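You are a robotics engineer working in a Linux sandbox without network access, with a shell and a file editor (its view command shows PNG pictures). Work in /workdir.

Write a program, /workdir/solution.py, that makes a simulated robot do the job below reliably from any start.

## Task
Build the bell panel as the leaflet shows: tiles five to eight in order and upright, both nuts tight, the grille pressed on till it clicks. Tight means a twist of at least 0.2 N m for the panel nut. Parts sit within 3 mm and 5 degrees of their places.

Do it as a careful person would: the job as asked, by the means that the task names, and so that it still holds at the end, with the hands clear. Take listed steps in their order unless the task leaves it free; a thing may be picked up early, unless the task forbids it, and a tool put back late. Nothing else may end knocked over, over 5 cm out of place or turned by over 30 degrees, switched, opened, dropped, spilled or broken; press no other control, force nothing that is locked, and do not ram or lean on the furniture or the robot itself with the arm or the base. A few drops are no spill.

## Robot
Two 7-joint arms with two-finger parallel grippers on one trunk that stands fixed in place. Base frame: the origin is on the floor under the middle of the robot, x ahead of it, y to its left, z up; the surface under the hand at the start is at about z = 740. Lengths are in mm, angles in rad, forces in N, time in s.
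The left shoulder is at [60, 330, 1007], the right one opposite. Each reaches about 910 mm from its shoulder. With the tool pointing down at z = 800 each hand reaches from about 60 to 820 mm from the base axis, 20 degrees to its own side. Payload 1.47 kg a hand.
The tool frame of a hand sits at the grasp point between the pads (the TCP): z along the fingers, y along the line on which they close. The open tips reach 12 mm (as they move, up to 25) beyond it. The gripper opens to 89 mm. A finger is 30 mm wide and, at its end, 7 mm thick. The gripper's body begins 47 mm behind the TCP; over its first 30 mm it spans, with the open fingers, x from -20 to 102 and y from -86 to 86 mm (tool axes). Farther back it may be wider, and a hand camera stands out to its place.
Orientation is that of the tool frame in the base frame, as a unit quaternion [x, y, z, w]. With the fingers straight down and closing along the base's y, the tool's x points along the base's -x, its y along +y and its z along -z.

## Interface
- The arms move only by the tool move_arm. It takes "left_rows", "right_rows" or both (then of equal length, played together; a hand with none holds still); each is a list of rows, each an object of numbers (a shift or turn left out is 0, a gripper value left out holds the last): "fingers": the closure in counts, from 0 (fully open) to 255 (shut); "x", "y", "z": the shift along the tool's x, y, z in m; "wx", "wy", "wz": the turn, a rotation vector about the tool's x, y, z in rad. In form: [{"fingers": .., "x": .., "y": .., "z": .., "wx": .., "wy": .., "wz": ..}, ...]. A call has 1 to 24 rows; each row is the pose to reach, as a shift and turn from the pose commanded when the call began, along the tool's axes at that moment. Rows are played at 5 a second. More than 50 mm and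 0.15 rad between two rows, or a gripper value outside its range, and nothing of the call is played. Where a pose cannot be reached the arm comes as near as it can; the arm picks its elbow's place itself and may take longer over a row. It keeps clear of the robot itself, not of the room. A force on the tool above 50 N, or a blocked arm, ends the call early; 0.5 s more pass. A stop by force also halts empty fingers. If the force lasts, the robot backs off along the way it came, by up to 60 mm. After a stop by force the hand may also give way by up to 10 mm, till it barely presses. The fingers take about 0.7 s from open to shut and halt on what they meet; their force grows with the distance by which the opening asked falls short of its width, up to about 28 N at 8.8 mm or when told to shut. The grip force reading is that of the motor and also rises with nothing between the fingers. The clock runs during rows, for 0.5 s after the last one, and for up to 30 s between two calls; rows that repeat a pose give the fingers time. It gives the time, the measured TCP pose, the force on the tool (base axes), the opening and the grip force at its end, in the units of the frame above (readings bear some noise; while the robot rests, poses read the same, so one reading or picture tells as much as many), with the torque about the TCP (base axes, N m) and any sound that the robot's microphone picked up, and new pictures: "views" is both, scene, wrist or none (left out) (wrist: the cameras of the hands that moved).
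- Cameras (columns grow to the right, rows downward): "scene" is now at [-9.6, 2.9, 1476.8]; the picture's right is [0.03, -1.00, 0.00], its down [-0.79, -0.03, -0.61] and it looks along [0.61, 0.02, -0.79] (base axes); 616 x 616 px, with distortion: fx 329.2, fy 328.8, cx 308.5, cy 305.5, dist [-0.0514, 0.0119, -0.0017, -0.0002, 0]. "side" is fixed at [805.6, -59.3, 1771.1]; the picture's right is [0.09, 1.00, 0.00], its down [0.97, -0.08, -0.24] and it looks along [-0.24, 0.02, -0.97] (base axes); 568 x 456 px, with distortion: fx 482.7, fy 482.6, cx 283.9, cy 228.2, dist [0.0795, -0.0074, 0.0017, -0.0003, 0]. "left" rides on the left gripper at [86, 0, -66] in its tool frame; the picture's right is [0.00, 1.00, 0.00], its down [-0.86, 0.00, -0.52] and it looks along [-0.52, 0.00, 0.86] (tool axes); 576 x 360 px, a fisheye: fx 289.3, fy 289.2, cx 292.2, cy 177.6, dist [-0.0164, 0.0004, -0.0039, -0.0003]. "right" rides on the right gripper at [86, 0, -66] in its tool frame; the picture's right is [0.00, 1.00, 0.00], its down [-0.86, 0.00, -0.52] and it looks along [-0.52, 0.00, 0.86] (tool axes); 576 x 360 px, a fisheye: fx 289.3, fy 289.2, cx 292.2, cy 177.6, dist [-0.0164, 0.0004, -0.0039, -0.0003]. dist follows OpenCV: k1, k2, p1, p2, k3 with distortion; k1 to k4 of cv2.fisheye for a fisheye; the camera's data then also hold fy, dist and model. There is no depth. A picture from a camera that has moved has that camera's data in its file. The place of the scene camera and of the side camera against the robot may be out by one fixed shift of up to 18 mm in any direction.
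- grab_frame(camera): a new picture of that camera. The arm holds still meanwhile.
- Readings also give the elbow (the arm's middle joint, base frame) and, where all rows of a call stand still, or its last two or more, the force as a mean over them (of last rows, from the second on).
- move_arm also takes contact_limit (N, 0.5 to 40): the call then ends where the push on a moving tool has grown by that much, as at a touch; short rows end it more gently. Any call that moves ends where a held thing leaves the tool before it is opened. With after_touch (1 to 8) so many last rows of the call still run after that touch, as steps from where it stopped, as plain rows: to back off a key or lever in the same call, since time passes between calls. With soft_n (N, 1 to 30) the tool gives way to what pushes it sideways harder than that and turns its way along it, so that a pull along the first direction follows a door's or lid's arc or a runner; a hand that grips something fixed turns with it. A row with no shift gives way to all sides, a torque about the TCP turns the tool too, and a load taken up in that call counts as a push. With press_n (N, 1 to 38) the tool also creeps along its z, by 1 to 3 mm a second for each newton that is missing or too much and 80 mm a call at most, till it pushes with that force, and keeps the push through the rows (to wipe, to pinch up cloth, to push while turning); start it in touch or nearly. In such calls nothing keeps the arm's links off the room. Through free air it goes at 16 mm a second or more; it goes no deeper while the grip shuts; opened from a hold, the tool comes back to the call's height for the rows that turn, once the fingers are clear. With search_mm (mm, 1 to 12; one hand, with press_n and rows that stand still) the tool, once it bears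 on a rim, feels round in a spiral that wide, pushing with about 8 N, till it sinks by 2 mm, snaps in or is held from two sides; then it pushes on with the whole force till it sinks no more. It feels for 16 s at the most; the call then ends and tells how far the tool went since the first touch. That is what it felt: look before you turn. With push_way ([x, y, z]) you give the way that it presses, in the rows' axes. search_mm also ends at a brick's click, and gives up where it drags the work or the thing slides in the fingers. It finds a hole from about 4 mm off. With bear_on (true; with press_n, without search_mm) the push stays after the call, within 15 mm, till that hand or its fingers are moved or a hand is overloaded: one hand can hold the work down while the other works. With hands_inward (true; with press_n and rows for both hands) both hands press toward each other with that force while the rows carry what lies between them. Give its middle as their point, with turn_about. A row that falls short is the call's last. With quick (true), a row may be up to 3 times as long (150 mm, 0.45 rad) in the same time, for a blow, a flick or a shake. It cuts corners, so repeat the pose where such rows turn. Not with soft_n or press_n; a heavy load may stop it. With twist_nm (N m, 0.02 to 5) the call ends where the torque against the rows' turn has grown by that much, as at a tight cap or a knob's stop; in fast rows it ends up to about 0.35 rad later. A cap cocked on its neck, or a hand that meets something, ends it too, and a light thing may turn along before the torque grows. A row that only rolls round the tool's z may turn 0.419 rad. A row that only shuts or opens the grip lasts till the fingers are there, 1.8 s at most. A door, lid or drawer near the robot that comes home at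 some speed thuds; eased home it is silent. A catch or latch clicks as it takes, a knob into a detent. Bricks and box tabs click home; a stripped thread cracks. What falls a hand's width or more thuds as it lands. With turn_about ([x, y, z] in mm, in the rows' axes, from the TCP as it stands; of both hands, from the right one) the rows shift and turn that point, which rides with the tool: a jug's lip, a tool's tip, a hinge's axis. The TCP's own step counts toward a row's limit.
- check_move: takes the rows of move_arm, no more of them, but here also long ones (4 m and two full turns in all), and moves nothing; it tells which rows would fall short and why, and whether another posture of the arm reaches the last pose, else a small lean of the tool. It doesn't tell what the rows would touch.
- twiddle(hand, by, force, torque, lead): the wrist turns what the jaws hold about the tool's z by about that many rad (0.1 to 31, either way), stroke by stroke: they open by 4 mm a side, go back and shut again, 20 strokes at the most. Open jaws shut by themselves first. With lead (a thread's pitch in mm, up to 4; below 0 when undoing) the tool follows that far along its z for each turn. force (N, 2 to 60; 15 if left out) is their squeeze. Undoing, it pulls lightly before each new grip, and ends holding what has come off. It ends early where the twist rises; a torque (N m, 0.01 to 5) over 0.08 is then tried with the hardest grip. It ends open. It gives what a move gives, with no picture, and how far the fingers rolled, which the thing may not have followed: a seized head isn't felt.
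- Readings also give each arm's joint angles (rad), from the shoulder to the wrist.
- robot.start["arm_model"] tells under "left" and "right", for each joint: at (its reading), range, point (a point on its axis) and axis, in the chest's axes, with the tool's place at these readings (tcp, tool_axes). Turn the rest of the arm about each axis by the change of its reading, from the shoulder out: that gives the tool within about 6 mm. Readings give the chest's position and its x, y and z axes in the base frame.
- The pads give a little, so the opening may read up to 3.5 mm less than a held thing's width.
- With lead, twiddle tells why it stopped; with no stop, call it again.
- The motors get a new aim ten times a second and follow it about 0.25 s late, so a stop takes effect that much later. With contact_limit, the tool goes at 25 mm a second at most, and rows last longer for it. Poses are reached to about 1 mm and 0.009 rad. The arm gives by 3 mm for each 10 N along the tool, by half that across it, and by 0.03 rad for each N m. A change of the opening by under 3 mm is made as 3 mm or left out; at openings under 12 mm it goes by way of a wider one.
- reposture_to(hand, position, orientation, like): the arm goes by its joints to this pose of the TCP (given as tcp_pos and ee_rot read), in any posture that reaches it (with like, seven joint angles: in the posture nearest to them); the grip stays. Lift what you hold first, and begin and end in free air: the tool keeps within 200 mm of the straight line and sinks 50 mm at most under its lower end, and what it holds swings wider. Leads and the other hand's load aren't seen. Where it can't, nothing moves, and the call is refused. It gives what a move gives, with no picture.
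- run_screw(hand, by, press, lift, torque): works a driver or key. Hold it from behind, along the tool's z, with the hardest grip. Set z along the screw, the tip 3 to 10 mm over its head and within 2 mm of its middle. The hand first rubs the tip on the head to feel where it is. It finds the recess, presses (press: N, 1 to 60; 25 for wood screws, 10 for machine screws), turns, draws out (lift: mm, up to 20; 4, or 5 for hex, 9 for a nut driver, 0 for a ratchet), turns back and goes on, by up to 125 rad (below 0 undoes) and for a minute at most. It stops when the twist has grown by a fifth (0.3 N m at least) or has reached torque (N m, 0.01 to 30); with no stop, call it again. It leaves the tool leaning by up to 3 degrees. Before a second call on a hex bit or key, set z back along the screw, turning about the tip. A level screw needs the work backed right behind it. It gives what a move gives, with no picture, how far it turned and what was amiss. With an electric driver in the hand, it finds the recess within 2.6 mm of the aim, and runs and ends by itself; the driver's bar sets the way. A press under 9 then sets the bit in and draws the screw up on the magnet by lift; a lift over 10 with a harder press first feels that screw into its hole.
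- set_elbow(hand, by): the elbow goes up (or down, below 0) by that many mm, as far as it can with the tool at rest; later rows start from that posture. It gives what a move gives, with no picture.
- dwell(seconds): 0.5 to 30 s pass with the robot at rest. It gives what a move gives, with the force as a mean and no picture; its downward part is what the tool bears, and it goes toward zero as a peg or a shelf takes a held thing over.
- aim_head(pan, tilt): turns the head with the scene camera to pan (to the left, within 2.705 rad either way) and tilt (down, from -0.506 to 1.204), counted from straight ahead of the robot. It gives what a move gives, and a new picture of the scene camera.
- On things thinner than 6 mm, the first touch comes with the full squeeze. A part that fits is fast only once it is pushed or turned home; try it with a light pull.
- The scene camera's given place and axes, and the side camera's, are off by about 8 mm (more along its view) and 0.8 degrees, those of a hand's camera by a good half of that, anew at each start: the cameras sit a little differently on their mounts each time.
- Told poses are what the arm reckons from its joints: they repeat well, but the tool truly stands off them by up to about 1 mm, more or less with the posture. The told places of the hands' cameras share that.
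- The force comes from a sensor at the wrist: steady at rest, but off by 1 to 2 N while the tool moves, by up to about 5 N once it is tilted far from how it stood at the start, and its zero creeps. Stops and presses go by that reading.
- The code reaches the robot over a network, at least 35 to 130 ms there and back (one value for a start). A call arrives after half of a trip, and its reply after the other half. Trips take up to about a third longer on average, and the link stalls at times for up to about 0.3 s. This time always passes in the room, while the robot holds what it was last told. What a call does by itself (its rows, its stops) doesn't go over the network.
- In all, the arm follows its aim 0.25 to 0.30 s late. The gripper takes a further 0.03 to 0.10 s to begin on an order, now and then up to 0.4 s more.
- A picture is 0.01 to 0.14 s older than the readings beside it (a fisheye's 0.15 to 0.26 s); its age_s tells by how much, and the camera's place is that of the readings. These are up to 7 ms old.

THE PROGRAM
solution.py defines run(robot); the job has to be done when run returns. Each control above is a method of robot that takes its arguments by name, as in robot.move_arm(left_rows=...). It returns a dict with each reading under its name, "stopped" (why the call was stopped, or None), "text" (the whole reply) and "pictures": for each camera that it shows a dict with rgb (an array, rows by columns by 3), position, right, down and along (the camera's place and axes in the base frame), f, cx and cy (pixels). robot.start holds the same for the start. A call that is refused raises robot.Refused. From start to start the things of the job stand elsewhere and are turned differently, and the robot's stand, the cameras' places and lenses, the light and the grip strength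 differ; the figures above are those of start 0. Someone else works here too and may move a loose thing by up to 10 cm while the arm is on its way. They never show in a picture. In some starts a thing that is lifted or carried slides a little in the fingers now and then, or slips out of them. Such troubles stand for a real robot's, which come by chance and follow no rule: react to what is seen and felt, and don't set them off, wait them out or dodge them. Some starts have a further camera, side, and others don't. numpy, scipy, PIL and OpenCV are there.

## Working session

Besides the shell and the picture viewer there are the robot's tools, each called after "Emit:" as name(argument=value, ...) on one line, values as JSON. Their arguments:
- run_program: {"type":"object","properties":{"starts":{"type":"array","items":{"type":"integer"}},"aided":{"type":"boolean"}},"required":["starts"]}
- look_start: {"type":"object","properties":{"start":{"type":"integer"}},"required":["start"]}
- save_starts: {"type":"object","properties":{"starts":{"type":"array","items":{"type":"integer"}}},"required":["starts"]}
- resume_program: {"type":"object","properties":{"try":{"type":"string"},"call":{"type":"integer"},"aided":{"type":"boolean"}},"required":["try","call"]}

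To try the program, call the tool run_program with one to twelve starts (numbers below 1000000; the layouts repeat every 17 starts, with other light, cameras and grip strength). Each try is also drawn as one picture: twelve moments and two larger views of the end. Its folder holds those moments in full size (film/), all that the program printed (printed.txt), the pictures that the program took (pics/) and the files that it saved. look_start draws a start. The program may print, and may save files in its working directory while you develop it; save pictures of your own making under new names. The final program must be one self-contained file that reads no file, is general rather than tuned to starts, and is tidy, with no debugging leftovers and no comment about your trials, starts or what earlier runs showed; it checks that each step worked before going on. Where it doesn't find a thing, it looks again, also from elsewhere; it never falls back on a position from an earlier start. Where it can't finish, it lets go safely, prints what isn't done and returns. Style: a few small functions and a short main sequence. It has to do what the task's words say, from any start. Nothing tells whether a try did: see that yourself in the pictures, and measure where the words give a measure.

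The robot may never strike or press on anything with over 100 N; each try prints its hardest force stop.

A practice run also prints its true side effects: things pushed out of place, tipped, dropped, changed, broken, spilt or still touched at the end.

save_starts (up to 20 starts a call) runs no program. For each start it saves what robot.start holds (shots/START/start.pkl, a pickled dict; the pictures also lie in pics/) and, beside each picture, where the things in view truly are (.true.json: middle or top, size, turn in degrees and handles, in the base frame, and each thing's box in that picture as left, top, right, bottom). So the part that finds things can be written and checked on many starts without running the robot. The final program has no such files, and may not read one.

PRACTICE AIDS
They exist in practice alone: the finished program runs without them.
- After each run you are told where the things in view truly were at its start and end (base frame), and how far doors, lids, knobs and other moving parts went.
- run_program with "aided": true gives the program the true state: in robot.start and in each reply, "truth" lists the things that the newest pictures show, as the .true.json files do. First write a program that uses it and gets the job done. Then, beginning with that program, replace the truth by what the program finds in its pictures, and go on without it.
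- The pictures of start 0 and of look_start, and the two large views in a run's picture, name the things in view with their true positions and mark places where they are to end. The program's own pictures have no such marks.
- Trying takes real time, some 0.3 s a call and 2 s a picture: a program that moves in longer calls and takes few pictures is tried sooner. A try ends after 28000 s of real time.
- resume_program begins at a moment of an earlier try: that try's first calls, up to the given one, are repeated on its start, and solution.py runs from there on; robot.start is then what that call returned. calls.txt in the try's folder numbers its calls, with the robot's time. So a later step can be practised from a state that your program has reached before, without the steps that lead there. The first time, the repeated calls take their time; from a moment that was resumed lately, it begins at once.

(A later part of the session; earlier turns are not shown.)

Emit:
run_program(starts=[62,63,64,65,66,72], aided=true)

```text
start 62: the program ran to its end; ended at 268 s after 118 calls; force stops 0; side effects: none; picture: runs/019_start62/film.png
truly, at the start (base frame, mm): door speaker middle [686.0, -233.0, 763.0], turned 40.0 degrees; panel lamp middle [553.0, -320.0, 746.0], turned 49.0 degrees; flat five tile middle [596.0, 229.0, 763.0], turned 105.0 degrees; bell button middle [495.0, 366.0, 765.0], turned -15.0 degrees; flat six tile middle [679.0, 191.0, 763.0], turned -93.0 degrees; bell button middle [687.0, 64.0, 765.0], turned 148.0 degrees; flat seven tile middle [380.0, 362.0, 763.0], turned -156.0 degrees; bell button middle [675.0, 348.0, 765.0], turned 30.0 degrees; flat eight tile middle [442.0, 265.0, 763.0], turned 43.0 degrees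; bell button middle [595.0, 295.0, 765.0], turned 98.0 degrees; bell face plate middle [435.0, 50.0, 768.0], turned -90.0 degrees; panel nut middle [680.0, -24.0, 758.0], turned -74.0 degrees; panel nut middle [422.0, -165.0, 758.0], turned -1.0 degrees; speaker grille middle [361.0, -246.0, 755.0], turned 101.0 degrees; bell panel case middle [585.0, 50.0, 774.0], turned -90.0 degrees; brown work board middle [530.0, 50.0, 750.0], turned -90.0 degrees
truly, at the end (base frame, mm): door speaker middle [579.0, 51.0, 775.0], turned 44.0 degrees; panel lamp middle [501.0, -137.0, 758.0], turned 49.0 degrees; flat five tile middle [596.0, 229.0, 763.0], turned 105.0 degrees; bell button middle [495.0, 366.0, 765.0], turned -15.0 degrees; flat six tile middle [679.0, 191.0, 763.0], turned -93.0 degrees; bell button middle [687.0, 64.0, 765.0], turned 148.0 degrees; flat seven tile middle [380.0, 362.0, 763.0], turned -156.0 degrees; bell button middle [675.0, 348.0, 765.0], turned 30.0 degrees; flat eight tile middle [442.0, 265.0, 763.0], turned 43.0 degrees; bell button middle [595.0, 295.0, 765.0], turned 98.0 degrees; bell face plate middle [435.0, 50.0, 768.0], turned -90.0 degrees; panel nut middle [680.0, -24.0, 758.0], turned -74.0 degrees; panel nut middle [422.0, -165.0, 758.0], turned -1.0 degrees; speaker grille middle [361.0, -246.0, 755.0], turned 101.0 degrees; letter box door of flat 8 middle [392.0, -546.0, 1007.0], turned to 0.0 degrees (shut 0.0, open 88.0); letter box lock of flat 8 middle [292.0, -560.0, 990.0], turned to 0.0 degrees (shut 0.0, open 90.0)
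truly, parts that move: letter box door of flat 8 turns from 0 (shut) to 88 (open) degrees: 0 at the start, 0 to 0 on the way, 0 at the end; letter box door of flat 7 turns from 0 (shut) to 88 (open) degrees: 0 at the start, 0 to 0 on the way, 0 at the end; letter flap of flat 8 turns from 0 (shut) to 80 (open) degrees: -0 at the start, -0 to -0 on the way, -0 at the end; letter box lock of flat 8 turns from 0 (shut) to 90 (open) degrees: 0 at the start, 0 to 0 on the way, 0 at the end
Stopped: there is no room to set the lamp down
Not fitted: lamp, tile 5, tile 6, tile 7, tile 8, button, button, button, button, plate, nut, nut, grille

start 63: the program ran to its end; ended at 1485 s after 570 calls; force stops 0; side effects: none; picture: runs/019_start63/film.png
truly, at the start (base frame, mm): door speaker middle [577.0, -277.0, 763.0], turned 81.0 degrees; panel lamp middle [445.0, -279.0, 763.0], turned -49.0 degrees; flat five tile middle [358.0, 289.0, 763.0], turned -70.0 degrees; bell button middle [417.0, 322.0, 765.0], turned -132.0 degrees; flat six tile middle [573.0, 361.0, 763.0], turned 85.0 degrees; bell button middle [230.0, 378.0, 749.0], turned -42.0 degrees; flat seven tile middle [272.0, 301.0, 763.0], turned 140.0 degrees; bell button middle [543.0, 319.0, 765.0], turned -107.0 degrees; flat eight tile middle [572.0, 27.0, 763.0], turned -156.0 degrees; bell button middle [552.0, 239.0, 765.0], turned -137.0 degrees; bell face plate middle [335.0, 50.0, 768.0], turned -90.0 degrees; panel nut middle [303.0, -193.0, 758.0], turned 96.0 degrees; panel nut middle [483.0, -132.0, 758.0], turned 175.0 degrees; speaker grille middle [333.0, -264.0, 758.0], turned 156.0 degrees; bell panel case middle [485.0, 50.0, 774.0], turned -90.0 degrees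; brown work board middle [430.0, 50.0, 750.0], turned -90.0 degrees
truly, at the end (base frame, mm): door speaker middle [478.0, 50.0, 775.0], turned 87.0 degrees; panel lamp middle [520.0, 50.0, 775.0], turned -90.0 degrees; flat five tile middle [504.0, 139.0, 775.0], turned -90.0 degrees; bell button middle [462.0, 101.0, 777.0], turned -126.0 degrees; flat six tile middle [504.0, 101.0, 775.0], turned -90.0 degrees; bell button middle [462.0, -40.0, 777.0], turned 164.0 degrees; flat seven tile middle [504.0, -3.0, 775.0], turned -90.0 degrees; bell button middle [462.0, -2.0, 777.0], turned -102.0 degrees; flat eight tile middle [504.0, -40.0, 775.0], turned -90.0 degrees; bell button middle [462.0, 140.0, 777.0], turned -139.0 degrees; bell face plate middle [484.0, 49.0, 784.0], turned -90.0 degrees; panel nut middle [484.0, -72.0, 786.0], turned 91.0 degrees; panel nut middle [483.0, 172.0, 786.0], turned 167.0 degrees; speaker grille middle [478.0, 49.0, 790.0], turned 155.0 degrees; bell panel case middle [484.0, 50.0, 774.0], turned -90.0 degrees; brown work board middle [430.0, 50.0, 750.0], turned -90.0 degrees
truly, parts that move: letter box door of flat 7 turns from 0 (shut) to 88 (open) degrees: 0 at the start, 0 to 0 on the way, 0 at the end; letter flap of flat 7 turns from 0 (shut) to 80 (open) degrees: -0 at the start, -0 to -0 on the way, -0 at the end; letter box door of flat 8 turns from 0 (shut) to 88 (open) degrees: 0 at the start, 0 to 0 on the way, 0 at the end
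The bell panel is built.

start 64: the program ran to its end; ended at 1947 s after 879 calls; force stops 0; side effects: none; picture: runs/019_start64/film.png
truly, at the start (base frame, mm): door speaker middle [559.0, -85.0, 763.0], turned 31.0 degrees; panel lamp middle [497.0, -189.0, 763.0], turned 2.0 degrees; flat five tile middle [346.0, 427.0, 763.0], turned -170.0 degrees; bell button middle [421.0, 435.0, 765.0], turned 63.0 degrees; flat six tile middle [459.0, 336.0, 763.0], turned -92.0 degrees; bell button middle [578.0, 221.0, 765.0], turned -85.0 degrees; flat seven tile middle [583.0, 446.0, 763.0], turned -127.0 degrees; bell button middle [484.0, 374.0, 765.0], turned -66.0 degrees; flat eight tile middle [242.0, 306.0, 753.0], turned 22.0 degrees; bell button middle [299.0, 487.0, 750.0], turned 0.0 degrees; bell face plate middle [335.0, 100.0, 768.0], turned -90.0 degrees; panel nut middle [367.0, -154.0, 758.0], turned -70.0 degrees; panel nut middle [308.0, -194.0, 758.0], turned 136.0 degrees; speaker grille middle [584.0, -239.0, 755.0], turned 115.0 degrees; bell panel case middle [485.0, 100.0, 774.0], turned -90.0 degrees; brown work board middle [430.0, 100.0, 750.0], turned -90.0 degrees
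truly, at the end (base frame, mm): door speaker middle [479.0, 100.0, 775.0], turned -9.0 degrees; panel lamp middle [521.0, 100.0, 775.0], turned 90.0 degrees; flat five tile middle [506.0, 189.0, 775.0], turned -90.0 degrees; bell button middle [463.0, 47.0, 777.0], turned 65.0 degrees; flat six tile middle [506.0, 152.0, 775.0], turned -90.0 degrees; bell button middle [463.0, 190.0, 777.0], turned -80.0 degrees; flat seven tile middle [505.0, 47.0, 775.0], turned -91.0 degrees; bell button middle [463.0, 152.0, 777.0], turned -70.0 degrees; flat eight tile middle [505.0, 10.0, 775.0], turned -92.0 degrees; bell button middle [463.0, 10.0, 777.0], turned -34.0 degrees; bell face plate middle [485.0, 99.0, 784.0], turned -90.0 degrees; panel nut middle [485.0, 222.0, 786.0], turned -87.0 degrees; panel nut middle [485.0, -22.0, 786.0], turned 122.0 degrees; speaker grille middle [479.0, 99.0, 790.0], turned 117.0 degrees; bell panel case middle [485.0, 100.0, 774.0], turned -90.0 degrees; brown work board middle [430.0, 100.0, 750.0], turned -90.0 degrees
truly, parts that move: letter box door of flat 8 turns from 0 (shut) to 88 (open) degrees: 0 at the start, 0 to 0 on the way, 0 at the end; letter flap of flat 8 turns from 0 (shut) to 80 (open) degrees: -0 at the start, -0 to -0 on the way, -0 at the end; letter box door of flat 7 turns from 0 (shut) to 88 (open) degrees: 0 at the start, 0 to 0 on the way, 0 at the end
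The bell panel is built.

start 65: the program ran to its end; ended at 1442 s after 547 calls; force stops 0; side effects: none; picture: runs/019_start65/film.png
truly, at the start (base frame, mm): door speaker middle [415.0, -248.0, 763.0], turned 114.0 degrees; panel lamp middle [515.0, -385.0, 763.0], turned -147.0 degrees; flat five tile middle [375.0, 224.0, 763.0], turned -44.0 degrees; bell button middle [475.0, 342.0, 749.0], turned -179.0 degrees; flat six tile middle [371.0, 119.0, 763.0], turned -95.0 degrees; bell button middle [325.0, 172.0, 765.0], turned -41.0 degrees; flat seven tile middle [675.0, 92.0, 750.0], turned 83.0 degrees; bell button middle [519.0, 294.0, 765.0], turned 49.0 degrees; flat eight tile middle [454.0, 125.0, 763.0], turned -161.0 degrees; bell button middle [605.0, 295.0, 765.0], turned -8.0 degrees; bell face plate middle [385.0, -50.0, 768.0], turned -90.0 degrees; panel nut middle [357.0, -399.0, 758.0], turned 134.0 degrees; panel nut middle [424.0, -322.0, 758.0], turned -166.0 degrees; speaker grille middle [523.0, -265.0, 758.0], turned -15.0 degrees; bell panel case middle [535.0, -50.0, 774.0], turned -90.0 degrees; brown work board middle [480.0, -50.0, 750.0], turned -90.0 degrees
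truly, at the end (base frame, mm): door speaker middle [528.0, -49.0, 775.0], turned 112.0 degrees; panel lamp middle [571.0, -50.0, 775.0], turned -90.0 degrees; flat five tile middle [555.0, 40.0, 775.0], turned -90.0 degrees; bell button middle [512.0, -139.0, 777.0], turned 92.0 degrees; flat six tile middle [554.0, 2.0, 775.0], turned -91.0 degrees; bell button middle [513.0, 40.0, 777.0], turned -48.0 degrees; flat seven tile middle [555.0, -102.0, 775.0], turned -91.0 degrees; bell button middle [513.0, 2.0, 777.0], turned 57.0 degrees; flat eight tile middle [555.0, -140.0, 775.0], turned -90.0 degrees; bell button middle [512.0, -102.0, 777.0], turned -5.0 degrees; bell face plate middle [534.0, -49.0, 784.0], turned -90.0 degrees; panel nut middle [534.0, -172.0, 786.0], turned 125.0 degrees; panel nut middle [535.0, 72.0, 786.0], turned -180.0 degrees; speaker grille middle [528.0, -49.0, 790.0], turned -15.0 degrees; bell panel case middle [534.0, -50.0, 774.0], turned -90.0 degrees; brown work board middle [480.0, -50.0, 750.0], turned -90.0 degrees
truly, parts that move: letter box door of flat 8 turns from 0 (shut) to 88 (open) degrees: 0 at the start, 0 to 0 on the way, 0 at the end; letter box door of flat 7 turns from 0 (shut) to 88 (open) degrees: 0 at the start, 0 to 0 on the way, 0 at the end; letter flap of flat 8 turns from 0 (shut) to 80 (open) degrees: -0 at the start, -0 to -0 on the way, -0 at the end; letter box lock of flat 8 turns from 0 (shut) to 90 (open) degrees: 0 at the start, 0 to 0 on the way, 0 at the end; letter box lock of flat 7 turns from 0 (shut) to 90 (open) degrees: 0 at the start, 0 to 0 on the way, 0 at the end
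The bell panel is built.

start 66: the program ran to its end; ended at 2167 s after 893 calls; force stops 0; side effects: none; picture: runs/019_start66/film.png
truly, at the start (base frame, mm): door speaker middle [736.0, 131.0, 763.0], turned -119.0 degrees; panel lamp middle [628.0, -221.0, 763.0], turned 144.0 degrees; flat five tile middle [479.0, 397.0, 763.0], turned 132.0 degrees; bell button middle [603.0, 397.0, 765.0], turned -81.0 degrees; flat six tile middle [715.0, 275.0, 763.0], turned -121.0 degrees; bell button middle [556.0, 274.0, 765.0], turned -18.0 degrees; flat seven tile middle [695.0, 349.0, 763.0], turned 159.0 degrees; bell button middle [468.0, 329.0, 765.0], turned 12.0 degrees; flat eight tile middle [470.0, 277.0, 763.0], turned 28.0 degrees; bell button middle [410.0, 370.0, 753.0], turned -6.0 degrees; bell face plate middle [485.0, 100.0, 768.0], turned -90.0 degrees; panel nut middle [440.0, -221.0, 758.0], turned -94.0 degrees; panel nut middle [505.0, -144.0, 758.0], turned -144.0 degrees; speaker grille middle [744.0, -20.0, 757.0], turned -101.0 degrees; brown work board middle [580.0, 100.0, 750.0], turned -90.0 degrees; bell panel case middle [635.0, 100.0, 774.0], turned -90.0 degrees
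truly, at the end (base frame, mm): door speaker middle [629.0, 100.0, 775.0], turned -117.0 degrees; panel lamp middle [671.0, 100.0, 775.0], turned 90.0 degrees; flat five tile middle [655.0, 190.0, 775.0], turned -89.0 degrees; bell button middle [613.0, 48.0, 777.0], turned -84.0 degrees; flat six tile middle [655.0, 151.0, 775.0], turned -90.0 degrees; bell button middle [612.0, 190.0, 777.0], turned -17.0 degrees; flat seven tile middle [655.0, 47.0, 775.0], turned -90.0 degrees; bell button middle [613.0, 151.0, 777.0], turned 12.0 degrees; flat eight tile middle [654.0, 10.0, 775.0], turned -89.0 degrees; bell button middle [612.0, 10.0, 777.0], turned 1.0 degrees; bell face plate middle [634.0, 99.0, 784.0], turned -90.0 degrees; panel nut middle [635.0, -22.0, 786.0], turned -178.0 degrees; panel nut middle [634.0, 222.0, 786.0], turned -163.0 degrees; speaker grille middle [628.0, 99.0, 790.0], turned -75.0 degrees; bell panel case middle [635.0, 100.0, 774.0], turned -90.0 degrees; brown work board middle [580.0, 100.0, 750.0], turned -90.0 degrees
truly, parts that move: letter box door of flat 8 turns from 0 (shut) to 88 (open) degrees: 0 at the start, 0 to 0 on the way, 0 at the end; letter box lock of flat 8 turns from 0 (shut) to 90 (open) degrees: 0 at the start, 0 to 0 on the way, 0 at the end; letter box door of flat 7 turns from 0 (shut) to 88 (open) degrees: 0 at the start, 0 to 0 on the way, 0 at the end; letter box lock of flat 7 turns from 0 (shut) to 90 (open) degrees: 0 at the start, 0 to 0 on the way, 0 at the end; letter flap of flat 8 turns from 0 (shut) to 80 (open) degrees: -0 at the start, -0 to -0 on the way, -0 at the end
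The bell panel is built.

start 72: the program ran to its end; ended at 1928 s after 792 calls; force stops 0; side effects: none; picture: runs/019_start72/film.png
truly, at the start (base frame, mm): door speaker middle [549.0, -276.0, 763.0], turned -143.0 degrees; panel lamp middle [461.0, -416.0, 746.0], turned -179.0 degrees; flat five tile middle [473.0, 122.0, 763.0], turned 140.0 degrees; bell button middle [391.0, 310.0, 753.0], turned 10.0 degrees; flat six tile middle [286.0, 154.0, 763.0], turned -8.0 degrees; bell button middle [511.0, 222.0, 765.0], turned 59.0 degrees; flat seven tile middle [245.0, 176.0, 750.0], turned -75.0 degrees; bell button middle [285.0, 287.0, 765.0], turned 0.0 degrees; flat eight tile middle [494.0, 324.0, 750.0], turned -164.0 degrees; bell button middle [572.0, 38.0, 765.0], turned 112.0 degrees; bell face plate middle [335.0, -50.0, 768.0], turned -90.0 degrees; panel nut middle [604.0, -119.0, 753.0], turned 91.0 degrees; panel nut middle [490.0, -226.0, 758.0], turned -122.0 degrees; speaker grille middle [323.0, -311.0, 758.0], turned 0.0 degrees; bell panel case middle [485.0, -50.0, 774.0], turned -90.0 degrees; brown work board middle [430.0, -50.0, 750.0], turned -90.0 degrees
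truly, at the end (base frame, mm): door speaker middle [478.0, -50.0, 775.0], turned -150.0 degrees; panel lamp middle [520.0, -50.0, 775.0], turned 91.0 degrees; flat five tile middle [505.0, 40.0, 775.0], turned -90.0 degrees; bell button middle [462.0, -140.0, 777.0], turned 9.0 degrees; flat six tile middle [505.0, 2.0, 775.0], turned -90.0 degrees; bell button middle [463.0, 2.0, 777.0], turned 62.0 degrees; flat seven tile middle [504.0, -102.0, 775.0], turned -90.0 degrees; bell button middle [462.0, -102.0, 777.0], turned 12.0 degrees; flat eight tile middle [504.0, -140.0, 775.0], turned -91.0 degrees; bell button middle [463.0, 40.0, 777.0], turned 106.0 degrees; bell face plate middle [485.0, -49.0, 784.0], turned -90.0 degrees; panel nut middle [484.0, 72.0, 786.0], turned -104.0 degrees; panel nut middle [484.0, -172.0, 786.0], turned -130.0 degrees; speaker grille middle [479.0, -49.0, 790.0], turned -3.0 degrees; bell panel case middle [484.0, -50.0, 774.0], turned -90.0 degrees; brown work board middle [430.0, -50.0, 750.0], turned -90.0 degrees
truly, parts that move: letter box door of flat 7 turns from 0 (shut) to 88 (open) degrees: 0 at the start, 0 to 0 on the way, 0 at the end; letter box door of flat 8 turns from 0 (shut) to 88 (open) degrees: 0 at the start, 0 to 0 on the way, 0 at the end; letter box lock of flat 7 turns from 0 (shut) to 90 (open) degrees: 0 at the start, 0 to 0 on the way, 0 at the end; letter flap of flat 8 turns from 0 (shut) to 80 (open) degrees: -0 at the start, -0 to -0 on the way, -0 at the end
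The bell panel is built.
```

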